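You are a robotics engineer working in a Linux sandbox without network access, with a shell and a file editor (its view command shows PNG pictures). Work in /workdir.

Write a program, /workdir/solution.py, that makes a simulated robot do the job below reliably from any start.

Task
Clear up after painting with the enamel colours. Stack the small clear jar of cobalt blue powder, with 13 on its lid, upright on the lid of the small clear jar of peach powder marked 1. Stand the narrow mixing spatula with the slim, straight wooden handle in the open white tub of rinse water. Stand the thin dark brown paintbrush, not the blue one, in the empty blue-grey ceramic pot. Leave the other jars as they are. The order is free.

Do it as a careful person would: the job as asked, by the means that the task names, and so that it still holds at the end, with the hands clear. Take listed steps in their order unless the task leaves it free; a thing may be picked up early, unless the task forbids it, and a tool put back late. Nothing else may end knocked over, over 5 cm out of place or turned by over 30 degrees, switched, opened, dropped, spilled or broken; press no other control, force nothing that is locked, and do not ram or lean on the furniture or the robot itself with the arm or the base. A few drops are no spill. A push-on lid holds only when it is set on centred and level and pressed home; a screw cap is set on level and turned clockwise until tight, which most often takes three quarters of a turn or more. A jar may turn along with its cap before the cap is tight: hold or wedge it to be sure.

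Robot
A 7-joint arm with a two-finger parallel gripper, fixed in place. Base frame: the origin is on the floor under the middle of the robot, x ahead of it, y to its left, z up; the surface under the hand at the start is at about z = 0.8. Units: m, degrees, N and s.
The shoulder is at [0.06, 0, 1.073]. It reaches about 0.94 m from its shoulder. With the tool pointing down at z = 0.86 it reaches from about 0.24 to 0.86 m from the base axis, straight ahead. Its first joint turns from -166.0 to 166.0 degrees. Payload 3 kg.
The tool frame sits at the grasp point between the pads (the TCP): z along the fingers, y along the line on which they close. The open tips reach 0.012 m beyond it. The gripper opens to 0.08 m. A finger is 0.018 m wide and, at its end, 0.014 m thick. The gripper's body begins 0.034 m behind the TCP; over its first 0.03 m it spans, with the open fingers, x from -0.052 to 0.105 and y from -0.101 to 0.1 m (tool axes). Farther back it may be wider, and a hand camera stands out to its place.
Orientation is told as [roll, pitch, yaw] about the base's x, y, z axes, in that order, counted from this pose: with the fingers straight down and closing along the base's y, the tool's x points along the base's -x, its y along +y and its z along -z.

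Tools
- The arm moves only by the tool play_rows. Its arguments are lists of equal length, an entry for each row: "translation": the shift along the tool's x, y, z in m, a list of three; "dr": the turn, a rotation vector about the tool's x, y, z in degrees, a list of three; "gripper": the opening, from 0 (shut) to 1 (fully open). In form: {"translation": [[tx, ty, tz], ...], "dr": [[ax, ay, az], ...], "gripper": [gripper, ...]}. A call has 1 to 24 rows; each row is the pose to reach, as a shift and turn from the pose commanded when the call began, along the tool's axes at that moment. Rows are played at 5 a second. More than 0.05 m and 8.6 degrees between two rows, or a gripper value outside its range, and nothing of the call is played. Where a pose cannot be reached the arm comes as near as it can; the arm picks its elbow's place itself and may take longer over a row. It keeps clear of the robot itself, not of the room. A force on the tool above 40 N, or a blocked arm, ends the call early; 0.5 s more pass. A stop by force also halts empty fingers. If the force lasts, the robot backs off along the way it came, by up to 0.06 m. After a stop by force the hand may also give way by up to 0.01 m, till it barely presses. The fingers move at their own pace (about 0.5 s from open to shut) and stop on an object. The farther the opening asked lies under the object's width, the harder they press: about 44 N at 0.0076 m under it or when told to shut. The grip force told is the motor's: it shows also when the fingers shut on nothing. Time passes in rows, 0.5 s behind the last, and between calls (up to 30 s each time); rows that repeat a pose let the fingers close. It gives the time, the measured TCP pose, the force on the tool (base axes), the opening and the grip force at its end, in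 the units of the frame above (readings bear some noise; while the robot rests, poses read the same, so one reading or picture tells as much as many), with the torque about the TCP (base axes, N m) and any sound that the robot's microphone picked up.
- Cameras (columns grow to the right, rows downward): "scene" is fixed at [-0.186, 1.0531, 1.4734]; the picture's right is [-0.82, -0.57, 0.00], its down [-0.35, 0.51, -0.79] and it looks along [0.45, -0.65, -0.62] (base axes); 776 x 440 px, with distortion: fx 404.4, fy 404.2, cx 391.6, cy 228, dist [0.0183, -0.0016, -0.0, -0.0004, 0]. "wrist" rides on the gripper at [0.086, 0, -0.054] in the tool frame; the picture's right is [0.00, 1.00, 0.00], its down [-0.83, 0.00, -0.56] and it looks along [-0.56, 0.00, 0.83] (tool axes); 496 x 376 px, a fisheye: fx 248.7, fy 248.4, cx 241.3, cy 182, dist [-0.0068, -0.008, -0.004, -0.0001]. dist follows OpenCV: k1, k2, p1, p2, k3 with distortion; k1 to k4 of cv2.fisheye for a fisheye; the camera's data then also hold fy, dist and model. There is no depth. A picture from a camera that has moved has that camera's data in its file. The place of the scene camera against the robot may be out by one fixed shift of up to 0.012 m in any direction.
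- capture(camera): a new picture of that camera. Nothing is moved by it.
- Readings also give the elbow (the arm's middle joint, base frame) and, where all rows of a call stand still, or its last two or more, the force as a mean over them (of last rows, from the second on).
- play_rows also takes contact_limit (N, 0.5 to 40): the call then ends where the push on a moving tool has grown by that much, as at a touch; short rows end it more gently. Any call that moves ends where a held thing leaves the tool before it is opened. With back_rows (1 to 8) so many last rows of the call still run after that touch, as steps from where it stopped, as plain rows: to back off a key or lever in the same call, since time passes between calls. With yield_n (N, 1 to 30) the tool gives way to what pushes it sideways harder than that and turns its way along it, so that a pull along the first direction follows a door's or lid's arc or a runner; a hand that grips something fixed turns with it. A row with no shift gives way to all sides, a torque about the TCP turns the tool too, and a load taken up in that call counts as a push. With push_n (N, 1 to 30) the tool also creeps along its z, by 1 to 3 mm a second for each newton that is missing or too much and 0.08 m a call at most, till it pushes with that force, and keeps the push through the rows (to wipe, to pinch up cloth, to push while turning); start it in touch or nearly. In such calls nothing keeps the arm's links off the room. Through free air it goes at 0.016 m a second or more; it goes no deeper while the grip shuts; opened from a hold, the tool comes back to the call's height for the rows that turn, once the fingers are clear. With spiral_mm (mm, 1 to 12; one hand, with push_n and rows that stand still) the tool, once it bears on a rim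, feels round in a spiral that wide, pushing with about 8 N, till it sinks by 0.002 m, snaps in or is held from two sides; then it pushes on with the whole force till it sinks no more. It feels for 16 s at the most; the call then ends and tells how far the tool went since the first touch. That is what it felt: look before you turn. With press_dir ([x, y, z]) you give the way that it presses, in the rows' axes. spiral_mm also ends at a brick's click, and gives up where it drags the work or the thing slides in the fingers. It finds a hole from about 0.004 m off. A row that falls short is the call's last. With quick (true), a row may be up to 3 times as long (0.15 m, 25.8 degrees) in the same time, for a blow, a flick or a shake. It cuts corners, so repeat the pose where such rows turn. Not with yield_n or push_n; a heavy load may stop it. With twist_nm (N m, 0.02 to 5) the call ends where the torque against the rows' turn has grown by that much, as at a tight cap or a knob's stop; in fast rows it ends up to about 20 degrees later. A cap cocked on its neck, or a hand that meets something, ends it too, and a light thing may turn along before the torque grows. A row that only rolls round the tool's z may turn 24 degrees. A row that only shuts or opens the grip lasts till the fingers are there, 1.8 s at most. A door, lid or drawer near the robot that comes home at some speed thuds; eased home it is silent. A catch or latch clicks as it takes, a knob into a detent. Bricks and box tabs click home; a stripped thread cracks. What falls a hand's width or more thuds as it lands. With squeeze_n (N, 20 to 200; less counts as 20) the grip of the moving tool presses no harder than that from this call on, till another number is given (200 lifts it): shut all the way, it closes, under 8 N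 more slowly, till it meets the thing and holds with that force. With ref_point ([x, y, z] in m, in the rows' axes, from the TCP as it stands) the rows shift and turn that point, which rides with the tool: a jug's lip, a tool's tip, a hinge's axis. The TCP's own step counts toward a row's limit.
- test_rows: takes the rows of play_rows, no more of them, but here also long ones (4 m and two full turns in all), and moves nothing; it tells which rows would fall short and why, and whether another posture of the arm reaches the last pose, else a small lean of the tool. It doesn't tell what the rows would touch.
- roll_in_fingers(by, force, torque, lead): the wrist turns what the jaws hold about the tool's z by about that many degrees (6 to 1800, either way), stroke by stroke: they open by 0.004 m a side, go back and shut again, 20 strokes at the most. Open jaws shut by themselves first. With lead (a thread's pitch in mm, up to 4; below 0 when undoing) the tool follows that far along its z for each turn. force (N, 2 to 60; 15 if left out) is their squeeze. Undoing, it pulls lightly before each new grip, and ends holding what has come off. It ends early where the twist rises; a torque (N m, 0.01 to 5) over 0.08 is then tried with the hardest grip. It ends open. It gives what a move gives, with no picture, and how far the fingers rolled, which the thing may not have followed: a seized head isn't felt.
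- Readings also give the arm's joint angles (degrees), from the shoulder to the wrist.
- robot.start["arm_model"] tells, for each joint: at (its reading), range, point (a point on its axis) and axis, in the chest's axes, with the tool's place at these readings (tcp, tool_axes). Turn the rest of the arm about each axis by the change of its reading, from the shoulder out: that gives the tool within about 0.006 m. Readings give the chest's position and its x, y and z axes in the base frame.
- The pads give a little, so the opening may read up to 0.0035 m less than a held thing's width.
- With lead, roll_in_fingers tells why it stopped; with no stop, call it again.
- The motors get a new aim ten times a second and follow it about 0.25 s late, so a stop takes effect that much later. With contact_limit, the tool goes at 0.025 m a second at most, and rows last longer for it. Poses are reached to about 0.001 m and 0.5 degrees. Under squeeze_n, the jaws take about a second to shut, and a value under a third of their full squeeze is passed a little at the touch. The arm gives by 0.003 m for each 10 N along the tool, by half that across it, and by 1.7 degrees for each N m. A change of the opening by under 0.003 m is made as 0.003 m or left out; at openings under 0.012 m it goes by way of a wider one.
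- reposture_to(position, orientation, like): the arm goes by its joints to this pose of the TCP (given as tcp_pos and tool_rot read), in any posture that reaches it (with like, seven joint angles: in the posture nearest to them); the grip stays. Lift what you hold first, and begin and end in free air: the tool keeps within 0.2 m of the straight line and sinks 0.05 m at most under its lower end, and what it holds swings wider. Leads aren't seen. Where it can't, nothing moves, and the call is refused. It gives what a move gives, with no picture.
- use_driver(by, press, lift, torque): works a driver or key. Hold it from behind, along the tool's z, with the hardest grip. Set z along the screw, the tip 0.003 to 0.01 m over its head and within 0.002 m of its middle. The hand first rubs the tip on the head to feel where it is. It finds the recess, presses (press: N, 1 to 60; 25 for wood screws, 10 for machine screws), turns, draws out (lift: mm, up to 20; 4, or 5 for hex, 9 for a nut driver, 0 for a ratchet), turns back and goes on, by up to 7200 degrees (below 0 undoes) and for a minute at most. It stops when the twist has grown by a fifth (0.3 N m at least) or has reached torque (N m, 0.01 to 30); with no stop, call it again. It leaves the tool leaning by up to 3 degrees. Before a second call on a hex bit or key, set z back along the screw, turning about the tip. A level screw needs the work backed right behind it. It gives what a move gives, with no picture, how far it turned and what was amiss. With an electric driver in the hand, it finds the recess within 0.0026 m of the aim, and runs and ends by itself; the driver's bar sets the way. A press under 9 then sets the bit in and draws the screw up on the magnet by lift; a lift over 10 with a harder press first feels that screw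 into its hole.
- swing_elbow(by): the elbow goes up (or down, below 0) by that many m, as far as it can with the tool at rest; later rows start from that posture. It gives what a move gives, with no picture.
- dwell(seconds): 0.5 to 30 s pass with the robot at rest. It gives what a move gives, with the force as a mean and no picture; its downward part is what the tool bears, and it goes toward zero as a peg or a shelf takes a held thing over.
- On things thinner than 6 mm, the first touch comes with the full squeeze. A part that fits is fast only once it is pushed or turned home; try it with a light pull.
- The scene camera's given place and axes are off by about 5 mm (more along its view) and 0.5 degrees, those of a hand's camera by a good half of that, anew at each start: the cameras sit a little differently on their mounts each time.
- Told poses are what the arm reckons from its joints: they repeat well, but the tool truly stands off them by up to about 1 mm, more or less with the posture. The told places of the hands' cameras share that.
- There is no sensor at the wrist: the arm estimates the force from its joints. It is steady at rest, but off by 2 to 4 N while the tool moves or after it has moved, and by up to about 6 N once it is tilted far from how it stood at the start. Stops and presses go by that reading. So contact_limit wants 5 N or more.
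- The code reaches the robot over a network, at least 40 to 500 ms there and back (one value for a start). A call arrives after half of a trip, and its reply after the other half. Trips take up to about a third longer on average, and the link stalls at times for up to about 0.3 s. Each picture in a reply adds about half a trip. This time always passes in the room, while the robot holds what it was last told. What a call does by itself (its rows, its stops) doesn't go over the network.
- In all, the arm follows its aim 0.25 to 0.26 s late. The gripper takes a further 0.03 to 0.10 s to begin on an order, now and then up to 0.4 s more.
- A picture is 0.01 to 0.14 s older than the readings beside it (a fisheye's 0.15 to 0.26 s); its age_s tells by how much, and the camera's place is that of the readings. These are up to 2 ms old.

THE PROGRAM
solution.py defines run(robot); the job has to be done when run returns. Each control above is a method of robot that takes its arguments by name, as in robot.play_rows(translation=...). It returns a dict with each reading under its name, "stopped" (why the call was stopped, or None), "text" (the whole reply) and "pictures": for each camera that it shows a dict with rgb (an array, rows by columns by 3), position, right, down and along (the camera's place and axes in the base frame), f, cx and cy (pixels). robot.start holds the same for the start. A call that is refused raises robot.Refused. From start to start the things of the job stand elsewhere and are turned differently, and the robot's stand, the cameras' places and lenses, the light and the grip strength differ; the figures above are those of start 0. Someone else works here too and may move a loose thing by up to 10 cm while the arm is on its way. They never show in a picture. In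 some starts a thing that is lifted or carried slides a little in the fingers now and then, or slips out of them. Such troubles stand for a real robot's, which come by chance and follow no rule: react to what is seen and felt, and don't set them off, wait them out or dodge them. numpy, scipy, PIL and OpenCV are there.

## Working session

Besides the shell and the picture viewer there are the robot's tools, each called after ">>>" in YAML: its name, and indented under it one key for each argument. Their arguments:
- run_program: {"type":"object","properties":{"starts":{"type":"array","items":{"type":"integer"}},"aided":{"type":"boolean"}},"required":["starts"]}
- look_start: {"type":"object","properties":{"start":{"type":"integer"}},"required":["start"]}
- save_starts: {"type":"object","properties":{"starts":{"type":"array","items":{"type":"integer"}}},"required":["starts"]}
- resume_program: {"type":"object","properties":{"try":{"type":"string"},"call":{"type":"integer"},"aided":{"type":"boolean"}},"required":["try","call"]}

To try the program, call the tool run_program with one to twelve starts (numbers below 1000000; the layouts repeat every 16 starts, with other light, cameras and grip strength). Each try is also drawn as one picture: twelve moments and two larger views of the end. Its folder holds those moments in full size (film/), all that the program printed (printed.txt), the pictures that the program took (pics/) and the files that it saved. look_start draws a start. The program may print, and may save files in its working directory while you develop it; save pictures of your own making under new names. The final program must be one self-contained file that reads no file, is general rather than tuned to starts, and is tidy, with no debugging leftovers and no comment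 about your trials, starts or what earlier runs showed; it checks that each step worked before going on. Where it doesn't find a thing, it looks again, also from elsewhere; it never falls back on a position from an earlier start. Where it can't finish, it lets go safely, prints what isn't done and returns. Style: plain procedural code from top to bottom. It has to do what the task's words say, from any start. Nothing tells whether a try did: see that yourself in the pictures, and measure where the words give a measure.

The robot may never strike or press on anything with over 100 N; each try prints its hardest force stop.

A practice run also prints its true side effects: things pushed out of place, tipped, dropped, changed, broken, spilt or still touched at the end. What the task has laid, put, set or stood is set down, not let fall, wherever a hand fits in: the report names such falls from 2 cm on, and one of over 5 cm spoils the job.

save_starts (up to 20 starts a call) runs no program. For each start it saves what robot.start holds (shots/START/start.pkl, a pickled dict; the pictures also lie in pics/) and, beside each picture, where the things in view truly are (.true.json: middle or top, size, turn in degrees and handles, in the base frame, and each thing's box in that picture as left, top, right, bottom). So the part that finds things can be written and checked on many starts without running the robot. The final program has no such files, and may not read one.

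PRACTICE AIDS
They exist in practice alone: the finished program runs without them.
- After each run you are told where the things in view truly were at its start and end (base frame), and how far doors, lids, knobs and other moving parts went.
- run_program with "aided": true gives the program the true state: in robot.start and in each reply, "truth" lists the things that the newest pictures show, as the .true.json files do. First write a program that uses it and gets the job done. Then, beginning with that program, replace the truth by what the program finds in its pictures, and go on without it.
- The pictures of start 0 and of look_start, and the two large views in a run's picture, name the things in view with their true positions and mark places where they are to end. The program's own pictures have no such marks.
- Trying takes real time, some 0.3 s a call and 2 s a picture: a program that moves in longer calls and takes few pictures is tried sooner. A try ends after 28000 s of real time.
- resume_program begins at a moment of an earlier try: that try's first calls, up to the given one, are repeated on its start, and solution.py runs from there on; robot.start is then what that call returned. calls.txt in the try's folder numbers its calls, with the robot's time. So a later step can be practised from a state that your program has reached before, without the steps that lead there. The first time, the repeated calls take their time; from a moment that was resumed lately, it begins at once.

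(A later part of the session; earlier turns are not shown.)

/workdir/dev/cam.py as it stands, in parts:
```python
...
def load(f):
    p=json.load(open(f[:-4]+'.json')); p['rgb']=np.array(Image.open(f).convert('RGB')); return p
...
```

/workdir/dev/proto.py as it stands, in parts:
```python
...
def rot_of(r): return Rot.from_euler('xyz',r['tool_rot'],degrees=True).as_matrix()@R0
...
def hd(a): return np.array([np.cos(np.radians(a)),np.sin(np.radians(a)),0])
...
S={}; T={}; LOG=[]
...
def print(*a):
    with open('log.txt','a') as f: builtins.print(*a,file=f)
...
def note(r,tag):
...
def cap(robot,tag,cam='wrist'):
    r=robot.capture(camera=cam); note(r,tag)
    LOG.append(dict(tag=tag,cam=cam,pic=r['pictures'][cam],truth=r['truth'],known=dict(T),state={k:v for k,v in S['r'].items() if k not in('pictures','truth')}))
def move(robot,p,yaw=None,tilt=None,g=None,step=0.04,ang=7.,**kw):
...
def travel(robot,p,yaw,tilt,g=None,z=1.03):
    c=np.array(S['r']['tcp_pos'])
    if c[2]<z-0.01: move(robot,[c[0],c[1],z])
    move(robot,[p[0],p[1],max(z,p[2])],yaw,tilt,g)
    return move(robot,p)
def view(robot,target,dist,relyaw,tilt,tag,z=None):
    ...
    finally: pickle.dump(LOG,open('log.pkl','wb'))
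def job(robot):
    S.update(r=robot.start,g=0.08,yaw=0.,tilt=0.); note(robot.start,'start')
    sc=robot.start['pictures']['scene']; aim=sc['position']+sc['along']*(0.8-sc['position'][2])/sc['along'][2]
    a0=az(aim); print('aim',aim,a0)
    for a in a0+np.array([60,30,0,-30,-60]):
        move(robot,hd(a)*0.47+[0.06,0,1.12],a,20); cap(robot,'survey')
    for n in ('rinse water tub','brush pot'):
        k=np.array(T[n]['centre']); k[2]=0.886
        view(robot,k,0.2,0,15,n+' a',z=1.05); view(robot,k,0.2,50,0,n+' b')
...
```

```bash
cd /workdir; grep -E "held" runs/005_start21/log.txt | grep -v "held move" | cut -c1-150| head -22; echo; grep -E "held|STOP" runs/005_start22/log.txt | grep cobalt | cut -c1-150; echo;  grep -E "held|STOP|MOVED" runs/005_start24/log.txt | grep -v "held move"| head -8| cut -c1-150; echo; for s in 16 19 23 25 27; do grep -E "held" runs/005_start$s/log.txt | grep -E "shut|leaned|down" | grep -v brush| uniq | cut -c1-150; done; grep -E "held|tip at" runs/005_start19/log.txt | grep -v "held move" | tail -14 | cut -c1-150
```

```text
  held mixing spatula shut mixing spatula [37.7 -0.3 34. ] [0.41, 0.202, 0.804] 100.0 0 [0.8, 0.808] 0.0092 28.2
  held mixing spatula lifted mixing spatula [38.2 -0.2 34.1] [0.409, 0.202, 0.835] 100.0 0 [0.831, 0.839] 0.0092 27.8
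  held mixing spatula lifted2 mixing spatula [38.2 -0.4 34.4] [0.409, 0.202, 0.935] 100.0 0 [0.931, 0.939] 0.0092 27.9
  held mixing spatula high mixing spatula [38.2 -0.1 34.2] [0.41, 0.202, 1.023] 100.0 0 [1.019, 1.027] 0.0092 28.2
  held mixing spatula over mixing spatula [38.  -0.  36.2] [0.721, -0.095, 0.983] -12.0 91 [0.916, 1.051] 0.0092 28.1
  held mixing spatula over mixing spatula [38.  -0.  36.2] [0.721, -0.095, 0.983] -12.0 91 [0.916, 1.051] 0.0092 28.1
  held mixing spatula over2 mixing spatula [37.3 -0.3 36.6] [0.715, -0.094, 0.973] -12.0 91 [0.905, 1.041] 0.0092 27.6
  held mixing spatula in mixing spatula [37.7 -0.2 35.8] [0.715, -0.095, 0.896] -11.0 91 [0.828, 0.963] 0.0092 28.3
  held mixing spatula bottom mixing spatula [37.2 -0.3 36. ] [0.715, -0.095, 0.87] -9.0 91 [0.802, 0.937] 0.0092 28.3
  held mixing spatula leaned mixing spatula [38.1 -0.3 36.3] [0.729, -0.097, 0.868] 171.0 79 [0.801, 0.935] 0.0092 28.2
  held mixing spatula leaned mixing spatula [38.2  0.7 36.2] [0.729, -0.096, 0.868] 171.0 79 [0.802, 0.935] 0.0092 28.2
  held mixing spatula open mixing spatula [47.3 -2.1 41.3] [0.726, -0.098, 0.858] 171.0 55 [0.8, 0.916] 0.0402 0.1
  held mixing spatula back mixing spatula [ 61.9  -1.3 104.2] [0.726, -0.098, 0.858] 171.0 55 [0.8, 0.916] 0.0402 0.0
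  held 13 shut cobalt blue powder jar [1.5 0.3 9.5] [0.662, 0.263, 0.809] -90.0 0 [0.8, 0.818] 0.0365 25.3
  held 13 lifted cobalt blue powder jar [ 0.9 -0.3  9.5] [0.662, 0.263, 0.835] -90.0 0 [0.826, 0.844] 0.0362 24.4
  held 13 over cobalt blue powder jar [ 1.8 -0.   9.9] [0.583, 0.257, 0.836] -90.0 0 [0.827, 0.845] 0.0362 24.8
  held 13 down cobalt blue powder jar [ 1.2 -0.6  9. ] [0.585, 0.257, 0.829] -90.0 0 [0.82, 0.838] 0.0362 25.1
  held 13 open cobalt blue powder jar [1.1 6.5 9. ] [0.58, 0.262, 0.829] -89.0 0 [0.82, 0.838] 0.0502 0.1
  held fine brush shut fine brush [17.2 -0.8 39.4] [0.635, 0.435, 0.804] -62.0 3 [0.798, 0.81] 0.0362 28.5
  held fine brush lifted fine brush [ 8.6 -1.5 54. ] [0.634, 0.435, 0.803] -62.0 9 [0.798, 0.807] 0.0362 28.0
  held fine brush lifted2 fine brush [-41.2  -0.9 140.8] [0.634, 0.435, 0.803] -62.0 9 [0.798, 0.807] 0.0362 28.3
  held fine brush high fine brush [-89.1  -2.1 225.4] [0.634, 0.435, 0.803] -62.0 9 [0.798, 0.807] 0.0362 28.3

  held move cobalt blue powder jar [2.2 0.4 9.5] [0.611, 0.313, 0.809] -90.0 0 [0.8, 0.818] 0.0362 26.2
  held move cobalt blue powder jar [2.7 0.8 9.2] [0.611, 0.312, 0.809] -91.0 0 [0.8, 0.818] 0.0362 26.0
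  held move cobalt blue powder jar [1.9 0.3 9.3] [0.611, 0.312, 0.809] -91.0 0 [0.8, 0.818] 0.0362 25.6
  held 13 shut cobalt blue powder jar [1.9 0.3 9.3] [0.611, 0.312, 0.809] -91.0 0 [0.8, 0.818] 0.0362 25.6
  held move cobalt blue powder jar [ 2.3 -0.3  9.8] [0.611, 0.312, 0.835] -90.0 0 [0.826, 0.844] 0.0362 26.9
  held 13 lifted cobalt blue powder jar [ 2.3 -0.3  9.8] [0.611, 0.312, 0.835] -90.0 0 [0.826, 0.844] 0.0362 26.9
  held move cobalt blue powder jar [ 2.6 -0.3  9. ] [0.533, 0.307, 0.837] -91.0 0 [0.828, 0.846] 0.0362 26.1
  held 13 over cobalt blue powder jar [ 2.6 -0.3  9. ] [0.533, 0.307, 0.837] -91.0 0 [0.828, 0.846] 0.0362 26.1
  held move cobalt blue powder jar [2.2 0.6 8.9] [0.533, 0.308, 0.829] -90.0 0 [0.82, 0.838] 0.0362 26.0
  held 13 down cobalt blue powder jar [2.2 0.6 8.9] [0.533, 0.308, 0.829] -90.0 0 [0.82, 0.838] 0.0362 26.0
  held move cobalt blue powder jar [2.7 6.9 8.9] [0.528, 0.312, 0.829] -90.0 1 [0.819, 0.838] 0.0504 0.0
  held 13 open cobalt blue powder jar [2.7 6.9 8.9] [0.528, 0.312, 0.829] -90.0 1 [0.819, 0.838] 0.0504 0.0

STOP ["out of reach, approached as far as the arm can: row 18 (row 18: the arm would meet the robot's body; short by 0.012 m and 3.0 degrees)"] [-0.17
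MOVED mixing spatula [0.12, 0.4, 0.804] -47.0 -> [0.074, 0.43, 0.804] -48.0 0 at move 43.3 [0.086, 0.4367, 0.8604]
STOP ["stopped in row 9: the force on the tool changed by as much as was asked; the commanded pose now lies on the row's line, as far along as the too
  held mixing spatula shut mixing spatula [37.7  0.1 34.4] [0.074, 0.43, 0.804] -47.0 0 [0.8, 0.808] 0.0092 24.6
  held mixing spatula lifted mixing spatula [38.4 -0.2 34.3] [0.075, 0.43, 0.835] -47.0 0 [0.83, 0.839] 0.0092 24.5
  held mixing spatula lifted2 mixing spatula [37.9  0.2 34.1] [0.074, 0.43, 0.935] -48.0 0 [0.931, 0.939] 0.0092 25.2
  held mixing spatula high mixing spatula [38.5 -0.1 34.6] [0.074, 0.43, 1.023] -47.0 0 [1.019, 1.027] 0.0092 25.3
  held mixing spatula over mixing spatula [36.   0.9 37.5] [0.466, 0.471, 0.984] 47.0 94 [0.916, 1.051] 0.0092 25.3

  held mixing spatula shut mixing spatula [37.7  0.6 35. ] [0.247, 0.344, 0.804] -48.0 0 [0.8, 0.808] 0.009 36.0
  held mixing spatula leaned mixing spatula [34.4 -0.  39.8] [0.545, 0.479, 0.869] -136.0 83 [0.802, 0.937] 0.009 35.9
  held 13 shut cobalt blue powder jar [1.4 0.1 9.6] [0.282, 0.655, 0.809] -45.0 0 [0.8, 0.818] 0.0364 21.1
  held 13 down cobalt blue powder jar [1.6 0.  9.3] [0.23, 0.594, 0.829] 61.0 0 [0.82, 0.838] 0.0364 21.1
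  held mixing spatula shut mixing spatula [39.1 -0.6 35. ] [0.337, 0.337, 0.804] 178.0 0 [0.8, 0.808] 0.009 29.2
  held mixing spatula leaned mixing spatula [35.9 -0.2 37.8] [0.741, -0.084, 0.869] 175.0 81 [0.801, 0.936] 0.009 28.8
  held 13 shut cobalt blue powder jar [ 1.9 -0.3  8.2] [0.562, 0.262, 0.809] -90.0 0 [0.8, 0.818] 0.0364 22.9
  held 13 down cobalt blue powder jar [ 2.2 -0.2  7.6] [0.484, 0.257, 0.829] -90.0 0 [0.82, 0.838] 0.0364 22.6
  held mixing spatula shut mixing spatula [38.4 -0.6 34.9] [0.414, 0.268, 0.804] 115.0 0 [0.8, 0.808] 0.009 28.6
  held mixing spatula leaned mixing spatula [34.6  0.1 43.9] [0.602, 0.034, 0.869] -175.0 84 [0.802, 0.937] 0.009 28.4
  held 13 shut cobalt blue powder jar [ 2.2 -0.2  9.3] [0.562, 0.362, 0.809] -90.0 0 [0.8, 0.818] 0.0365 23.5
  held 13 down cobalt blue powder jar [2.  0.1 8.9] [0.483, 0.358, 0.829] -90.0 0 [0.82, 0.838] 0.0365 22.7
  held mixing spatula shut mixing spatula [37.4  0.2 34.4] [0.358, 0.118, 0.804] -92.0 0 [0.8, 0.808] 0.0094 20.7
  held mixing spatula leaned mixing spatula [37.   1.  35.1] [0.776, -0.089, 0.868] 173.0 77 [0.802, 0.935] 0.0094 20.5
  held 13 shut cobalt blue powder jar [2.6 0.5 9. ] [0.61, 0.262, 0.809] -90.0 0 [0.8, 0.818] 0.0364 20.9
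  held 13 down cobalt blue powder jar [2.6 0.7 8.5] [0.533, 0.257, 0.829] -90.0 0 [0.82, 0.838] 0.0364 21.4
  held mixing spatula shut mixing spatula [37.2 -0.1 35. ] [0.312, 0.446, 0.804] -39.0 0 [0.799, 0.809] 0.009 28.0
  held mixing spatula leaned mixing spatula [37.4  1.2 34.9] [0.507, 0.514, 0.869] -130.0 78 [0.802, 0.936] 0.009 27.8
  held mixing spatula leaned mixing spatula [37.9  0.5 34.4] [0.507, 0.513, 0.869] -130.0 78 [0.802, 0.936] 0.009 27.8
  held 13 shut cobalt blue powder jar [2.7 0.4 9.1] [0.247, 0.688, 0.809] -45.0 0 [0.8, 0.818] 0.0363 24.8
  held 13 down cobalt blue powder jar [2.3 0.1 8.5] [0.195, 0.629, 0.829] -45.0 0 [0.82, 0.837] 0.0363 25.3
  held fine brush shut fine brush [24.4 -0.5 27.6] [0.535, 0.436, 0.803] -64.0 10 [0.799, 0.807] 0.005 28.9
  held fine brush lifted fine brush [23.5  0.1 27. ] [0.536, 0.435, 0.833] -64.0 10 [0.827, 0.839] 0.0053 29.1
  held fine brush lifted2 fine brush [23.1 -0.1 26.9] [0.535, 0.435, 0.934] -64.0 10 [0.928, 0.939] 0.0053 29.4
  held fine brush high fine brush [23.5 -0.6 27.7] [0.535, 0.435, 1.03] -64.0 10 [1.024, 1.036] 0.0053 28.9
  held fine brush over fine brush [22.   0.1 27.3] [0.356, 0.449, 1.009] -100.0 91 [0.918, 1.1] 0.0053 29.4
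  held fine brush over fine brush [22.   0.1 27.3] [0.356, 0.449, 1.009] -100.0 91 [0.918, 1.1] 0.0053 29.4
  held fine brush over2 fine brush [22.   0.7 27. ] [0.353, 0.445, 1.0] -100.0 91 [0.908, 1.091] 0.0053 28.8
  held fine brush in fine brush [21.9 -0.1 27.8] [0.354, 0.445, 0.923] -116.0 92 [0.832, 1.015] 0.0053 29.6
  held fine brush bottom fine brush [21.7 -0.1 27. ] [0.353, 0.445, 0.896] -95.0 91 [0.805, 0.987] 0.0053 28.9
tip at [0.35264044 0.44426945 0.80230292]
  held fine brush leaned fine brush [21.2 -0.2 27.1] [0.365, 0.462, 0.895] 56.0 79 [0.805, 0.985] 0.0053 28.9
  held fine brush leaned fine brush [21.2 -0.2 27.1] [0.365, 0.462, 0.895] 56.0 79 [0.805, 0.985] 0.0053 28.9
  held fine brush open fine brush [26.2 -0.8 38.9] [0.368, 0.467, 0.883] 57.0 59 [0.804, 0.962] 0.0403 0.1
  held fine brush back fine brush [ 40.7  -0.2 102.8] [0.368, 0.467, 0.883] 57.0 59 [0.804, 0.962] 0.0403 0.0
```

```bash
cd /workdir; cat > dev/show.py <<'E'
import sys,pickle
from PIL import Image, ImageDraw
# show.py out cols scale run:tag[:k] ...
out=sys.argv[1]; cols=int(sys.argv[2]); sc=float(sys.argv[3]); ims=[]; C={}
for a in sys.argv[4:]:
    run,tag,*k=a.split(':')
    if run not in C: C[run]=pickle.load(open(f'runs/{run}/log.pkl','rb'))
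    es=[e for e in C[run] if e['tag']==tag]
    for e in ([es[int(k[0])]] if k else es):
        i=Image.fromarray(e['pic']['rgb']); i=i.resize((int(i.width*sc),int(i.height*sc)),Image.LANCZOS); ImageDraw.Draw(i).text((2,2),a,fill=(255,255,0)); ims.append(i)
w=max(i.width for i in ims); h=max(i.height for i in ims)
M=Image.new('RGB',(w*cols,h*((len(ims)+cols-1)//cols)))
for k,i in enumerate(ims): M.paste(i,((k%cols)*w,(k//cols)*h))
M.save(out)
E
R=005_start21; python3 dev/show.py view/a.png 3 1.1 "$R:13 around" "$R:13 shut" "$R:13 down" "$R:13 open" "$R:13 done" "005_start19:13 done"
```

```text
(no output)
```

View /workdir/view/a.png

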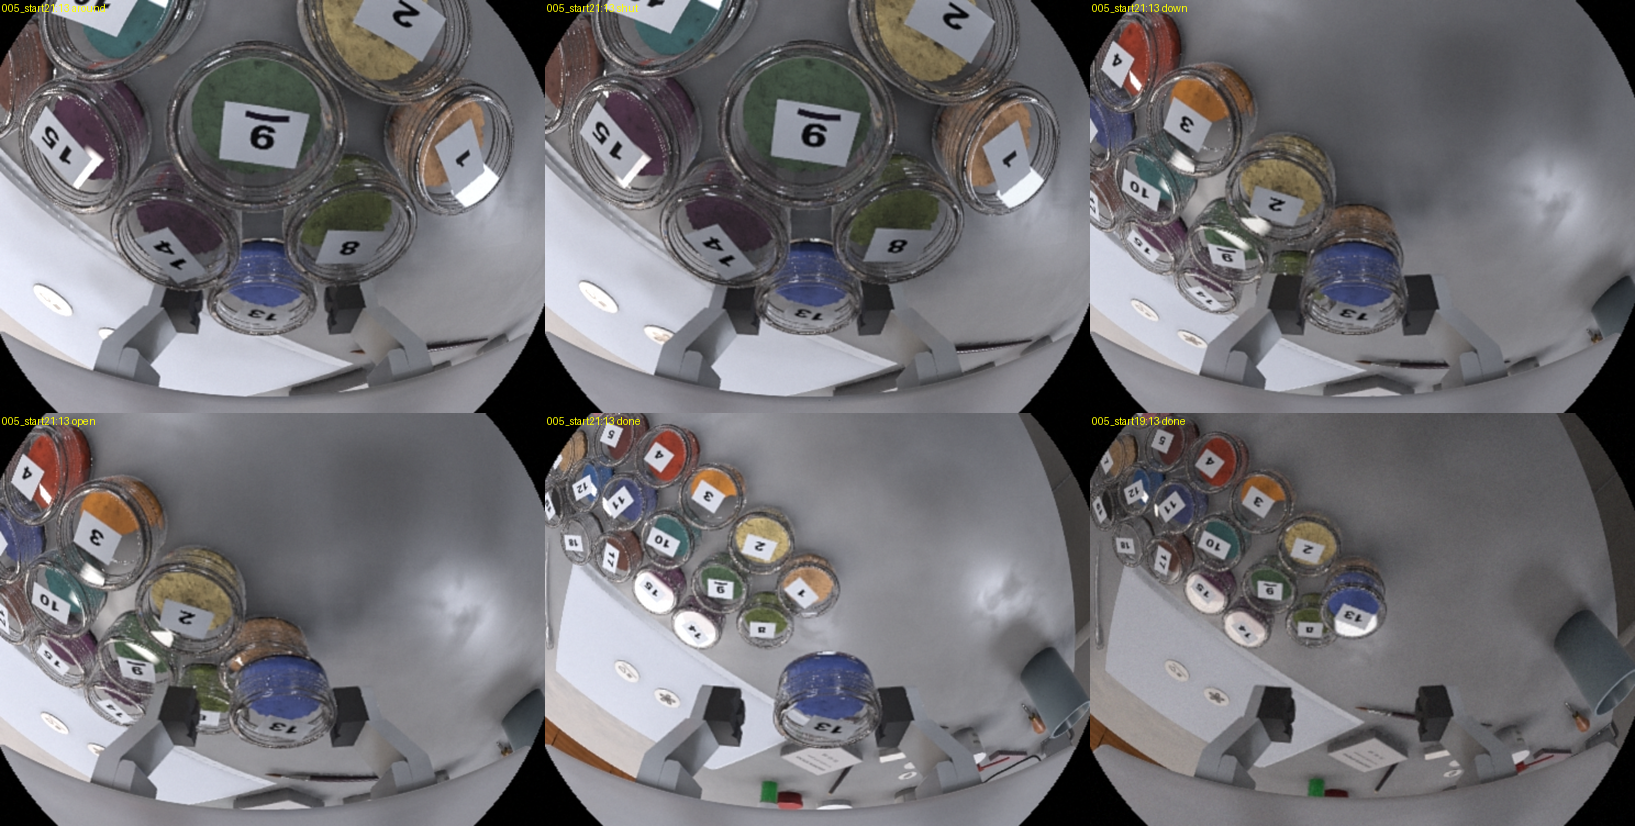

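```bash
cd /workdir; python3 - <<'E'
s=open('dev/proto.py').read()
head=s[:s.index("def job(robot):")]
open('dev/head.py','w').write(head)
E
cat dev/head.py > solution.py; cat >> solution.py <<'E'
def job(robot):
    S.update(r=robot.start,g=0.08,yaw=0.,tilt=0.); note(robot.start,'start')
    rng=np.random.default_rng(int(robot.start['tcp_pos'][0]*1e4))
    lid=np.array([t for t in S['r']['truth'] if t['name']=='jar lid'][0]['centre'])
    view(robot,lid+[0.06,0,0],0.2,0,10,'jars far',z=1.03)
    J='cobalt blue powder jar'
    c=np.array(T[J]['centre']); yaw=46.5; G=c+0.0025*hd(46.5); G[2]=0.818
    travel(robot,G+0.03*UP,yaw,0,0.048,z=0.93); cap(robot,'x')
    S['held']='none'
    move(robot,G,step=0.004,contact_limit=6); move(robot,G,g=0,squeeze_n=20); move(robot,G)
    move(robot,G+0.005*UP); home=G+[-0.04,0.085,0]; move(robot,G+[0,0.06,0.005],step=0.01); move(robot,home+0.005*UP,step=0.01); move(robot,home); move(robot,home,g=0.06)
    move(robot,home+0.04*UP); cap(robot,'x')
    def jar(): return np.array([t for t in S['r']['truth'] if t['name']==J][0]['centre'])
    for it in range(70):
        h=rng.choice([0.814,0.816,0.818,0.820,0.822,0.824,0.826]); dx=rng.choice([0,0.0025,0.005]); sq=rng.choice([20,30]); yaw=rng.uniform(20,70)
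        c=jar()
        if c[2]>0.812 or np.linalg.norm((c-home)[:2])>0.04: print('RES abort',c); break
        G=c+dx*hd(yaw)*(1 if (c-home)@hd(yaw)<0 else -1); G[2]=h
        move(robot,[G[0],G[1],0.836],yaw,g=0.06); move(robot,G,step=0.01)
        move(robot,G,g=0,squeeze_n=int(sq)); r=move(robot,G+0.004*UP,step=0.002); gap,gf=r['finger_gap'],r['grasp_force']
        move(robot,G,step=0.002); a=jar(); move(robot,G,g=0.056); b=jar(); d=(b-a)@rot_of(S['r'])*1000
        move(robot,G+0.008*UP); e=jar()
        stuck=e[2]>0.811; freed=''
        if stuck:
            for how in ('down3','down6','shut','side'):
                move(robot,G)
                if how=='down3': move(robot,G-min(0.003,h-0.8125)*UP,step=0.002)
                if how=='down6': move(robot,G-min(0.006,h-0.8125)*UP,step=0.002)
                if how=='shut': move(robot,G,g=0); move(robot,G); move(robot,G,g=0.056)
                if how=='side': move(robot,G,yaw+20); move(robot,G,yaw-20)
                move(robot,G+0.008*UP)
                if jar()[2]<0.811: freed=how; break
        print('RES',h,dx,sq,round(yaw),gap,gf,np.round(d,1),stuck,freed)
        move(robot,[G[0],G[1],0.836])
E
```

```text
(no output)
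```

>>> run_program:
  starts: [21,22]
  aided: true

```text
start 21: the program ran to its end; ended at 696 s after 579 calls; force stops 0; side effects: none; picture: runs/006_start21/film.png
truly, at the start (base frame, m): jar lid middle [0.583, 0.257, 0.815], turned -90.0 degrees; mixing spatula middle [0.41, 0.202, 0.804], turned 99.0 degrees; rinse water tub middle [0.72, -0.095, 0.844], turned -90.0 degrees; fine brush middle [0.635, 0.436, 0.803], turned -63.0 degrees; brush pot middle [0.457, 0.516, 0.842], turned 177.0 degrees; powder spoon middle [0.45, 0.151, 0.803], turned -86.0 degrees; jar lid middle [0.581, 0.217, 0.815], turned -90.0 degrees; jar lid middle [0.581, 0.178, 0.815], turned -90.0 degrees; jar lid middle [0.581, 0.14, 0.815], turned -90.0 degrees; jar lid middle [0.621, 0.256, 0.815], turned -90.0 degrees; jar lid middle [0.62, 0.218, 0.815], turned -90.0 degrees; jar lid middle [0.619, 0.173, 0.815], turned -90.0 degrees; jar lid middle [0.591, 0.103, 0.815], turned -90.0 degrees; jar lid middle [0.619, 0.134, 0.815], turned -90.0 degrees; jar lid middle [0.578, 0.066, 0.815], turned -90.0 degrees; jar lid middle [0.659, 0.224, 0.815], turned -90.0 degrees
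truly, at the end (base frame, m): cobalt blue powder jar middle [0.634, 0.331, 0.809], turned -92.0 degrees; jar lid middle [0.583, 0.257, 0.815], turned -90.0 degrees; mixing spatula middle [0.41, 0.202, 0.804], turned 99.0 degrees; rinse water tub middle [0.72, -0.095, 0.844], turned -90.0 degrees; fine brush middle [0.635, 0.436, 0.803], turned -63.0 degrees; brush pot middle [0.457, 0.516, 0.842], turned 177.0 degrees; jar lid middle [0.634, 0.331, 0.815], turned -92.0 degrees; jar lid middle [0.621, 0.256, 0.815], turned -90.0 degrees; olive green powder jar middle [0.621, 0.256, 0.809], turned -90.0 degrees; peach powder jar middle [0.583, 0.257, 0.809], turned -90.0 degrees; jar lid middle [0.659, 0.224, 0.815], turned -90.0 degrees; purple powder jar middle [0.659, 0.224, 0.809], turned -90.0 degrees; jar lid middle [0.62, 0.218, 0.815], turned -90.0 degrees; leaf green powder jar middle [0.62, 0.218, 0.809], turned -90.0 degrees; jar lid middle [0.581, 0.217, 0.815], turned -90.0 degrees; yellow powder jar middle [0.581, 0.217, 0.809], turned -90.0 degrees

start 22: the program ran to its end; ended at 666 s after 576 calls; force stops 0; side effects: none; picture: runs/006_start22/film.png
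truly, at the start (base frame, m): cobalt blue powder jar middle [0.611, 0.312, 0.809], turned -90.0 degrees; jar lid middle [0.533, 0.307, 0.815], turned -90.0 degrees; mixing spatula middle [0.437, 0.349, 0.804], turned -119.0 degrees; rinse water tub middle [0.646, -0.007, 0.844], turned -6.0 degrees; fine brush middle [0.585, 0.486, 0.803], turned -63.0 degrees; brush pot middle [0.408, 0.483, 0.842], turned -4.0 degrees; powder spoon middle [0.4, 0.201, 0.803], turned -86.0 degrees; jar lid middle [0.531, 0.267, 0.815], turned -90.0 degrees; peach powder jar middle [0.533, 0.307, 0.809], turned -90.0 degrees; jar lid middle [0.571, 0.306, 0.815], turned -90.0 degrees; yellow powder jar middle [0.531, 0.267, 0.809], turned -90.0 degrees; jar lid middle [0.531, 0.228, 0.815], turned -90.0 degrees; jar lid middle [0.57, 0.268, 0.815], turned -90.0 degrees; olive green powder jar middle [0.571, 0.306, 0.809], turned -90.0 degrees; orange powder jar middle [0.531, 0.228, 0.809], turned -90.0 degrees; leaf green powder jar middle [0.57, 0.268, 0.809], turned -90.0 degrees
truly, at the end (base frame, m): cobalt blue powder jar middle [0.58, 0.389, 0.809], turned -92.0 degrees; jar lid middle [0.533, 0.307, 0.815], turned -90.0 degrees; mixing spatula middle [0.437, 0.349, 0.804], turned -119.0 degrees; rinse water tub middle [0.646, -0.007, 0.844], turned -6.0 degrees; fine brush middle [0.585, 0.486, 0.803], turned -63.0 degrees; brush pot middle [0.408, 0.483, 0.842], turned -4.0 degrees; jar lid middle [0.58, 0.389, 0.815], turned -92.0 degrees; jar lid middle [0.571, 0.306, 0.815], turned -90.0 degrees; olive green powder jar middle [0.571, 0.306, 0.809], turned -90.0 degrees; peach powder jar middle [0.533, 0.307, 0.809], turned -90.0 degrees; jar lid middle [0.609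, 0.274, 0.815], turned -90.0 degrees; jar lid middle [0.57, 0.268, 0.815], turned -90.0 degrees; purple powder jar middle [0.609, 0.274, 0.809], turned -90.0 degrees; leaf green powder jar middle [0.57, 0.268, 0.809], turned -90.0 degrees; jar lid middle [0.531, 0.267, 0.815], turned -90.0 degrees; yellow powder jar middle [0.531, 0.267, 0.809], turned -90.0 degrees
```

```bash
cd /workdir; cat > dev/stk.py <<'E'
import sys,re,collections,numpy as np
D=collections.defaultdict(list)
for f in sys.argv[1:]:
    for l in open(f):
        if l.startswith('RES') and 'abort' not in l:
            w=l.replace('[',' ').replace(']',' ').split(); h,dx,sq,yaw,gap,gf,a,b,c=map(float,w[1:10])
            D[h,dx].append((abs(b),w[10],gap))
            if abs(b)>1.6 or w[10]=='True': print(l.strip())
        elif 'abort' in l: print(l)
for k in sorted(D): print(k,len(D[k]),sum(x[0]>1.6 for x in D[k]),sum(x[1]=='True' for x in D[k]),np.round(np.mean([x[2] for x in D[k]]),4))
E
python3 dev/stk.py runs/006_start2?/log.txt
```

```text
RES 0.824 0.005 30 57 0.037 28.1 [ 0.5  8.  -0. ] False
RES 0.824 0.0 20 43 0.0365 16.5 [0.3 9.9 0. ] False
RES 0.818 0.0025 30 31 0.037 27.7 [ 0.5 -6.7 -0. ] False
RES 0.818 0.0025 20 42 0.0367 17.1 [-1.3 -9.1  0. ] True down3
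RES 0.818 0.0025 30 42 0.0365 28.2 [-0.9  8.6 -0. ] False
RES 0.824 0.0025 30 32 0.037 27.9 [ 0.8 -8.9 -0. ] False
RES 0.818 0.005 30 48 0.0365 27.4 [0.4 6.4 0. ] False
RES 0.818 0.0025 20 46 0.0365 16.7 [ 0.8 -4.9  0. ] False
RES 0.824 0.0025 30 37 0.0367 27.5 [-0.9 -7.   0. ] False
RES 0.818 0.0025 30 70 0.0367 25.7 [ 0.2  6.3 -0. ] False
RES 0.824 0.005 20 49 0.0365 17.5 [ 0.4 -7.1 -0. ] False
RES 0.824 0.0 30 29 0.037 26.1 [0.1 8.1 0. ] False
RES 0.818 0.005 20 35 0.0372 18.3 [-0.2 -5.   0. ] False
RES 0.824 0.005 30 43 0.036 25.8 [-1.  -6.3 -0. ] False
RES 0.818 0.0025 30 49 0.0365 25.8 [ 0.6 -8.5  0. ] False
RES 0.824 0.0 30 39 0.0365 26.7 [ 0.  -6.4  0. ] False
(0.814, 0.0) 8 0 0 0.037
(0.814, 0.0025) 5 0 0 0.0371
(0.814, 0.005) 4 0 0 0.0372
(0.816, 0.0) 8 0 0 0.0371
(0.816, 0.0025) 3 0 0 0.037
(0.816, 0.005) 6 0 0 0.0371
(0.818, 0.0) 6 0 0 0.0371
(0.818, 0.0025) 9 6 1 0.0369
(0.818, 0.005) 5 2 0 0.037
(0.82, 0.0) 6 0 0 0.0369
(0.82, 0.0025) 6 0 0 0.0368
(0.82, 0.005) 7 0 0 0.0371
(0.822, 0.0) 7 0 0 0.0371
(0.822, 0.0025) 7 0 0 0.037
(0.822, 0.005) 8 0 0 0.037
(0.824, 0.0) 7 3 0 0.0369
(0.824, 0.0025) 9 2 0 0.0369
(0.824, 0.005) 6 3 0 0.0368
(0.826, 0.0) 8 0 0 0.0368
(0.826, 0.0025) 8 0 0 0.0367
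(0.826, 0.005) 7 0 0 0.0368
```

```bash
cd /workdir; for s in 24 23 16; do echo == $s; grep -E "held" runs/005_start$s/log.txt | grep spatula | sed 's/mixing spatula//g' | cut -c1-110 | awk 'NR>3' | head -24 | grep -v "held move" ; done; grep "END" runs/005_start24/log.txt | grep spatula
```

```text
== 24
  held  lifted  [38.4 -0.2 34.3] [0.075, 0.43, 0.835] -47.0 0 [0.83, 0.839] 0.0092 24.5
  held  lifted2  [37.9  0.2 34.1] [0.074, 0.43, 0.935] -48.0 0 [0.931, 0.939] 0.0092 25.2
  held  high  [38.5 -0.1 34.6] [0.074, 0.43, 1.023] -47.0 0 [1.019, 1.027] 0.0092 25.3
  held  over  [36.   0.9 37.5] [0.466, 0.471, 0.984] 47.0 94 [0.916, 1.051] 0.0092 25.3
  held  over  [36.   0.9 37.5] [0.466, 0.471, 0.984] 47.0 94 [0.916, 1.051] 0.0092 25.3
  held  over2  [35.9  0.9 38. ] [0.461, 0.467, 0.973] 50.0 93 [0.905, 1.041] 0.0092 24.8
  held  in  [36.4 -0.1 38.1] [0.462, 0.466, 0.897] 51.0 93 [0.83, 0.965] 0.0092 24.8
  held  bottom  [36.8 -0.  37.5] [0.462, 0.465, 0.869] 42.0 93 [0.802, 0.937] 0.0092 25.4
  held  leaned  [35.2 -0.1 37.9] [0.472, 0.477, 0.869] -128.0 81 [0.801, 0.936] 0.0092 25.4
  held  leaned  [35.2 -0.1 37.9] [0.472, 0.477, 0.869] -128.0 81 [0.801, 0.936] 0.0092 25.4
  held  open  [47.6  1.5 40.2] [0.467, 0.474, 0.858] -130.0 55 [0.8, 0.916] 0.0402 0.0
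  held  back  [ 61.3   2.1 104.7] [0.467, 0.474, 0.858] -130.0 55 [0.8, 0.916] 0.0402 0.1
== 23
  held  lifted  [38.8 -0.1 34.8] [0.413, 0.269, 0.835] 115.0 0 [0.831, 0.839] 0.009 28.5
  held  lifted2  [33.7  0.  43. ] [0.414, 0.268, 0.926] 114.0 8 [0.913, 0.939] 0.009 29.2
  held  high  [33.9 -0.5 42.6] [0.413, 0.269, 1.013] 114.0 8 [0.999, 1.026] 0.009 28.8
  held  over  [33.1  0.1 43.1] [0.593, 0.034, 0.983] 3.0 97 [0.915, 1.05] 0.009 29.4
  held  over  [33.1  0.1 43.1] [0.593, 0.034, 0.983] 3.0 97 [0.915, 1.05] 0.009 29.4
  held  over2  [33.7 -0.2 43.5] [0.588, 0.033, 0.973] 4.0 98 [0.906, 1.041] 0.009 29.2
  held  in  [34.8 -0.5 43.9] [0.586, 0.033, 0.895] 5.0 97 [0.827, 0.962] 0.009 28.5
  held  bottom  [35.3 -0.5 42.9] [0.586, 0.033, 0.869] 3.0 97 [0.802, 0.937] 0.009 29.1
  held  leaned  [34.6  0.1 43.9] [0.602, 0.034, 0.869] -175.0 84 [0.802, 0.937] 0.009 28.4
  held  leaned  [34.6  0.1 43.9] [0.602, 0.034, 0.869] -175.0 84 [0.802, 0.937] 0.009 28.4
  held  open  [48.7  3.4 41. ] [0.59, 0.036, 0.858] -171.0 55 [0.8, 0.916] 0.04 0.0
  held  back  [ 62.7   2.6 104.9] [0.59, 0.036, 0.858] -171.0 55 [0.8, 0.916] 0.04 0.1
== 16
  held  lifted  [37.2  0.1 35.9] [0.247, 0.344, 0.834] -47.0 1 [0.829, 0.839] 0.009 35.9
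  held  lifted2  [37.1  0.3 36. ] [0.247, 0.343, 0.933] -47.0 2 [0.927, 0.939] 0.009 35.8
  held  high  [37.3 -0.2 36.4] [0.248, 0.344, 1.021] -47.0 2 [1.015, 1.027] 0.009 36.3
  held  over  [34.5  0.  38.6] [0.538, 0.472, 0.985] 44.0 96 [0.917, 1.052] 0.009 36.0
  held  over  [34.2 -0.7 39.2] [0.539, 0.472, 0.985] 44.0 96 [0.917, 1.052] 0.009 36.0
  held  over2  [34.8  0.  39.9] [0.535, 0.468, 0.974] 44.0 96 [0.907, 1.042] 0.009 35.9
  held  in  [34.6 -0.1 39.3] [0.534, 0.469, 0.897] 44.0 96 [0.829, 0.965] 0.009 36.0
  held  bottom  [34.6  0.  39.7] [0.535, 0.469, 0.869] 46.0 96 [0.802, 0.937] 0.009 35.7
  held  leaned  [34.4 -0.  39.8] [0.545, 0.479, 0.869] -136.0 83 [0.802, 0.937] 0.009 35.9
  held  leaned  [34.4 -0.  39.8] [0.545, 0.479, 0.869] -136.0 83 [0.802, 0.937] 0.009 35.9
  held  open  [47.2 -0.2 39.3] [0.54, 0.473, 0.858] -136.0 55 [0.8, 0.916] 0.04 0.0
  held  back  [ 61.6  -0.3 103.3] [0.54, 0.473, 0.858] -136.0 55 [0.8, 0.916] 0.04 0.0
END {'name': 'mixing spatula', 'centre': [0.467, 0.474, 0.858], 'size': [0.135, 0.01, 0.008], 'yaw': -130.0, 'tilt': 55, 'foot_top_z': [0.8, 0.916]}
```

```bash
cd /workdir; cat > dev/kin.py <<'E'
import numpy as np, pickle, json
from scipy.spatial.transform import Rotation as Rot
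from scipy.optimize import least_squares
R0=np.diag([-1.,1.,-1.]); UP=np.array([0,0,1.])
def tool(yaw,tilt=0.,roll=0.): return Rot.from_euler('ZX',[yaw,roll],degrees=True).as_matrix()@R0@Rot.from_euler('y',tilt,degrees=True).as_matrix()
def hd(a): return np.array([np.cos(np.radians(a)),np.sin(np.radians(a)),0])
def az(p): return np.degrees(np.arctan2(p[1],p[0]-0.06))
def stretch(p,R):
    v=np.array(p)-0.207*R[:,2]-[0.06,0,1.073]; a=v@R[:,2]
    return np.hypot(a,np.linalg.norm(v-a*R[:,2])-0.088)
st=pickle.load(open('shots/0/start.pkl','rb')); M=st['arm_model']; CH=np.array(st['chest position'])
def fk(q):
    p=np.array(M['tcp']); R=np.array(M['tool_axes']).T
    Rs=Rot.from_rotvec(np.array(M['axis'])*np.radians(np.array(q)-M['at'])[:,None]).as_matrix()
    for i in range(6,-1,-1):
        p=Rs[i]@(p-M['point'][i])+M['point'][i]; R=Rs[i]@R
    return p+CH,R
def ik(p,R,yaw):
    lo,hi=np.array(M['range']).T; lo=lo+4; hi=hi-4; lo[3]=32
    a=az(p); q0=np.clip([a,35,0,90,0,60,a-yaw],lo+1,hi-1)
    def f(q):
        P,Q=fk(q); return np.r_[(P-p)*1000,Rot.from_matrix(Q.T@R).as_rotvec()*300,q[2]*0.003]
    s=least_squares(f,q0,bounds=(lo,hi)); return s.x,np.linalg.norm(s.fun[:6])
def things(i):
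    T={}
    for c in ('scene','wrist'):
        for t in json.load(open(f'shots/{i}/pics/000_{c}.true.json'))['things']: T.setdefault(t['name'],t)
    return T
def box(x,y,z,d=0.008):
    g=np.stack(np.meshgrid(*[np.linspace(a,b,int(np.ceil((b-a)/d))+1) for a,b in (x,y,z)]),-1).reshape(-1,3); return g
HAND=np.vstack([box((-.02,.02),(-.101,.101),(-.05,-.034)),box((-.026,.026),(-.103,.103),(-.08,-.05)),box((-.031,.031),(-.103,.103),(-.125,-.08)),box((-.052,-.028),(-.018,.018),(-.08,-.042)),box((.074,.11),(-.014,.014),(-.083,-.047)),box((.03,.08),(-.006,.006),(-.1,-.07))])
if __name__=='__main__':
  for i in range(16):
    T=things(i); pot=np.array(T['brush pot']['centre'])
    for n,s,sg in (('mixing spatula',0.05,0),('fine brush',0.035,180)):
        c=np.array(T[n]['centre']); psi=T[n]['yaw']+sg; out=[]
        for rev,th,roll in ((0,30,0),(0,20,0),(0,10,0),(0,20,8),(1,-10,0),(1,0,0)):
            G=c-hd(psi)*s; G[2]=0.815; yaw=psi-180+180*rev; yaw=az(G)+(yaw-az(G)+135)%360-135
            R=min([tool(yaw,th,r) for r in (roll,-roll)],key=lambda R:stretch(G,R))
            q,e=ik(G,R,yaw); H=G+HAND@R.T
            d=np.hypot(np.maximum(np.linalg.norm(H[:,:2]-pot[:2],axis=1)-0.03,0),np.maximum(H[:,2]-0.885,0)).min()
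            out.append(f'{stretch(G,R):.3f} e{e:.0f} j3{q[2]:4.0f} d{d*1000:3.0f}')
        print(i,n[:6],f'{yaw-180-az(G):5.0f}',' | '.join(out))
E
python3 dev/kin.py
```

```text
0 mixing  -304 0.433 e0 j3  -0 d  5 | 0.407 e0 j3  -0 d 22 | 0.384 e0 j3  -0 d 37 | 0.387 e0 j3  -0 d 26 | 0.384 e0 j3 -46 d 37 | 0.363 e0 j3 -17 d 47
0 fine b   -99 0.662 e0 j3   0 d 33 | 0.662 e0 j3   0 d 33 | 0.664 e0 j3   0 d 34 | 0.638 e0 j3   0 d 23 | 0.664 e0 j3   0 d 34 | 0.669 e0 j3  -0 d 33
1 mixing  -242 0.369 e0 j3  -0 d  6 | 0.376 e0 j3  -0 d  0 | 0.386 e0 j3  -0 d  0 | 0.356 e0 j3  -0 d  7 | 0.386 e0 j3  -0 d  0 | 0.400 e0 j3  -0 d  0
1 fine b  -100 0.583 e0 j3   0 d116 | 0.583 e0 j3   0 d105 | 0.585 e0 j3   0 d 97 | 0.559 e0 j3   0 d 95 | 0.585 e0 j3   0 d119 | 0.590 e0 j3  -0 d105
2 mixing    39 0.475 e0 j3  -0 d 60 | 0.442 e0 j3  -0 d 82 | 0.411 e0 j3  -0 d100 | 0.427 e0 j3  -0 d 87 | 0.411 e0 j3   7 d 78 | 0.383 e0 j3  23 d 85
2 fine b  -106 0.636 e0 j3   0 d 63 | 0.639 e0 j3   0 d 56 | 0.645 e0 j3   0 d 46 | 0.616 e0 j3   0 d 53 | 0.645 e0 j3   0 d 46 | 0.654 e0 j3  -0 d 34
3 mixing   -48 0.465 e0 j3   0 d  7 | 0.436 e0 j3   0 d  0 | 0.409 e0 j3   0 d  0 | 0.418 e0 j3   0 d  4 | 0.409 e0 j3   0 d  0 | 0.384 e0 j3  -0 d  0
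3 fine b  -103 0.540 e0 j3   0 d108 | 0.541 e0 j3   0 d101 | 0.544 e0 j3   0 d 92 | 0.517 e0 j3   0 d 98 | 0.544 e0 j3   0 d 92 | 0.551 e0 j3  -0 d 80
4 mixing   -40 0.613 e0 j3   0 d  3 | 0.581 e0 j3   0 d  0 | 0.551 e0 j3   0 d  0 | 0.565 e0 j3   0 d  0 | 0.551 e0 j3   0 d  0 | 0.523 e0 j3  -0 d  0
4 fine b  -106 0.636 e0 j3   0 d 72 | 0.639 e0 j3   0 d 64 | 0.645 e0 j3   0 d 56 | 0.616 e0 j3   0 d 62 | 0.645 e0 j3   0 d 56 | 0.654 e0 j3  -0 d 44
5 mixing  -104 0.299 e0 j3   0 d264 | 0.297 e0 j3   0 d248 | 0.299 e0 j3   0 d235 | 0.275 e0 j3   0 d252 | 0.299 e0 j3   0 d288 | 0.305 e0 j3  -0 d281
5 fine b   -97 0.627 e0 j3   0 d131 | 0.626 e0 j3   0 d118 | 0.627 e0 j3   0 d109 | 0.601 e0 j3   0 d110 | 0.627 e0 j3   0 d141 | 0.630 e0 j3  -0 d128
6 mixing    17 0.585 e0 j3  -0 d  0 | 0.548 e0 j3  -0 d  0 | 0.511 e0 j3  -0 d  0 | 0.541 e0 j3  -0 d  0 | 0.511 e0 j3  -0 d  0 | 0.476 e0 j3  -0 d  0
6 fine b  -103 0.608 e0 j3   0 d 96 | 0.610 e0 j3   0 d 89 | 0.614 e0 j3   0 d 81 | 0.586 e0 j3   0 d 86 | 0.614 e0 j3   0 d 81 | 0.621 e0 j3  -0 d 70
7 mixing   -97 0.355 e0 j3   0 d192 | 0.350 e0 j3   0 d177 | 0.349 e0 j3   0 d166 | 0.327 e0 j3   0 d183 | 0.349 e0 j3   0 d213 | 0.351 e0 j3  -0 d204
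7 fine b  -109 0.596 e0 j3   0 d 29 | 0.601 e0 j3   0 d 22 | 0.608 e0 j3   0 d 12 | 0.578 e0 j3   0 d 22 | 0.608 e0 j3   0 d 12 | 0.618 e0 j3  -0 d  3
8 mixing  -314 0.436 e0 j3  -0 d145 | 0.406 e0 j3  -0 d164 | 0.378 e0 j3   0 d185 | 0.388 e0 j3  -0 d169 | 0.378 e0 j3 -55 d136 | 0.353 e0 j3 -32 d147
8 fine b  -105 0.646 e0 j3   0 d 51 | 0.648 e0 j3   0 d 41 | 0.654 e0 j3   0 d 38 | 0.625 e0 j3   0 d 30 | 0.654 e0 j3   0 d 53 | 0.661 e0 j3  -0 d 40
9 mixing  -305 0.356 e0 j3  -0 d147 | 0.329 e0 j3  -0 d162 | 0.305 e0 j3   0 d173 | 0.310 e0 j3  -0 d163 | 0.305 e0 j3 -62 d117 | 0.284 e0 j3 -26 d130
9 fine b  -100 0.583 e0 j3   0 d 98 | 0.583 e0 j3   0 d 90 | 0.585 e0 j3   0 d 83 | 0.559 e0 j3   0 d 79 | 0.585 e0 j3   0 d 83 | 0.590 e0 j3  -0 d 70
10 mixing  -126 0.413 e0 j3   0 d104 | 0.423 e0 j3   0 d 86 | 0.438 e0 j3  -0 d 72 | 0.406 e0 j3   0 d 85 | 0.438 e0 j3   0 d128 | 0.457 e0 j3  -0 d120
10 fine b  -102 0.688 e0 j3   0 d  0 | 0.689 e0 j3   0 d  0 | 0.694 e0 j3   0 d  0 | 0.665 e0 j3   0 d  0 | 0.694 e0 j3   0 d  0 | 0.700 e0 j3  -0 d  0
11 mixing  -279 0.433 e0 j3  -0 d217 | 0.421 e0 j3  -0 d229 | 0.411 e0 j3  -0 d240 | 0.397 e0 j3  -0 d229 | 0.411 e0 j3  -9 d183 | 0.404 e0 j3  -0 d195
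11 fine b  -102 0.688 e0 j3   0 d 65 | 0.689 e0 j3   0 d 60 | 0.694 e0 j3   0 d 56 | 0.665 e0 j3   0 d 53 | 0.694 e0 j3   0 d 56 | 0.700 e0 j3  -0 d 52
12 mixing  -264 0.403 e0 j3  -0 d 33 | 0.399 e0 j3  -0 d 33 | 0.397 e0 j3  -0 d 33 | 0.375 e0 j3  -0 d 40 | 0.397 e0 j3  -0 d 33 | 0.399 e0 j3  -0 d 33
12 fine b  -109 0.596 e0 j3   0 d 63 | 0.601 e0 j3   0 d 56 | 0.608 e0 j3   0 d 46 | 0.578 e0 j3   0 d 49 | 0.608 e0 j3   0 d 46 | 0.618 e0 j3  -0 d 34
13 mixing   -86 0.370 e0 j3   0 d326 | 0.359 e0 j3   0 d310 | 0.351 e0 j3   0 d297 | 0.335 e0 j3   0 d308 | 0.351 e0 j3   0 d352 | 0.347 e0 j3  -0 d344
13 fine b  -105 0.646 e0 j3   0 d114 | 0.648 e0 j3   0 d112 | 0.654 e0 j3   0 d111 | 0.625 e0 j3   0 d102 | 0.654 e0 j3   0 d111 | 0.661 e0 j3  -0 d110
14 mixing  -308 0.398 e0 j3  -0 d119 | 0.370 e0 j3  -0 d139 | 0.344 e0 j3   0 d160 | 0.351 e0 j3  -0 d144 | 0.344 e0 j3 -56 d116 | 0.321 e0 j3 -27 d126
14 fine b  -102 0.619 e0 j3   0 d 44 | 0.620 e0 j3   0 d 37 | 0.624 e0 j3   0 d 27 | 0.596 e0 j3   0 d 37 | 0.624 e0 j3   0 d 27 | 0.630 e0 j3  -0 d 17
15 mixing    44 0.362 e0 j3  -0 d 96 | 0.330 e0 j3  -0 d107 | 0.301 e0 j3   0 d118 | 0.314 e0 j3  -0 d108 | 0.301 e0 j3  16 d 61 | 0.276 e0 j3  47 d 74
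15 fine b  -106 0.567 e0 j3   0 d 89 | 0.570 e0 j3   0 d 82 | 0.575 e0 j3   0 d 75 | 0.546 e0 j3   0 d 78 | 0.575 e0 j3   0 d 75 | 0.583 e0 j3  -0 d 66
```

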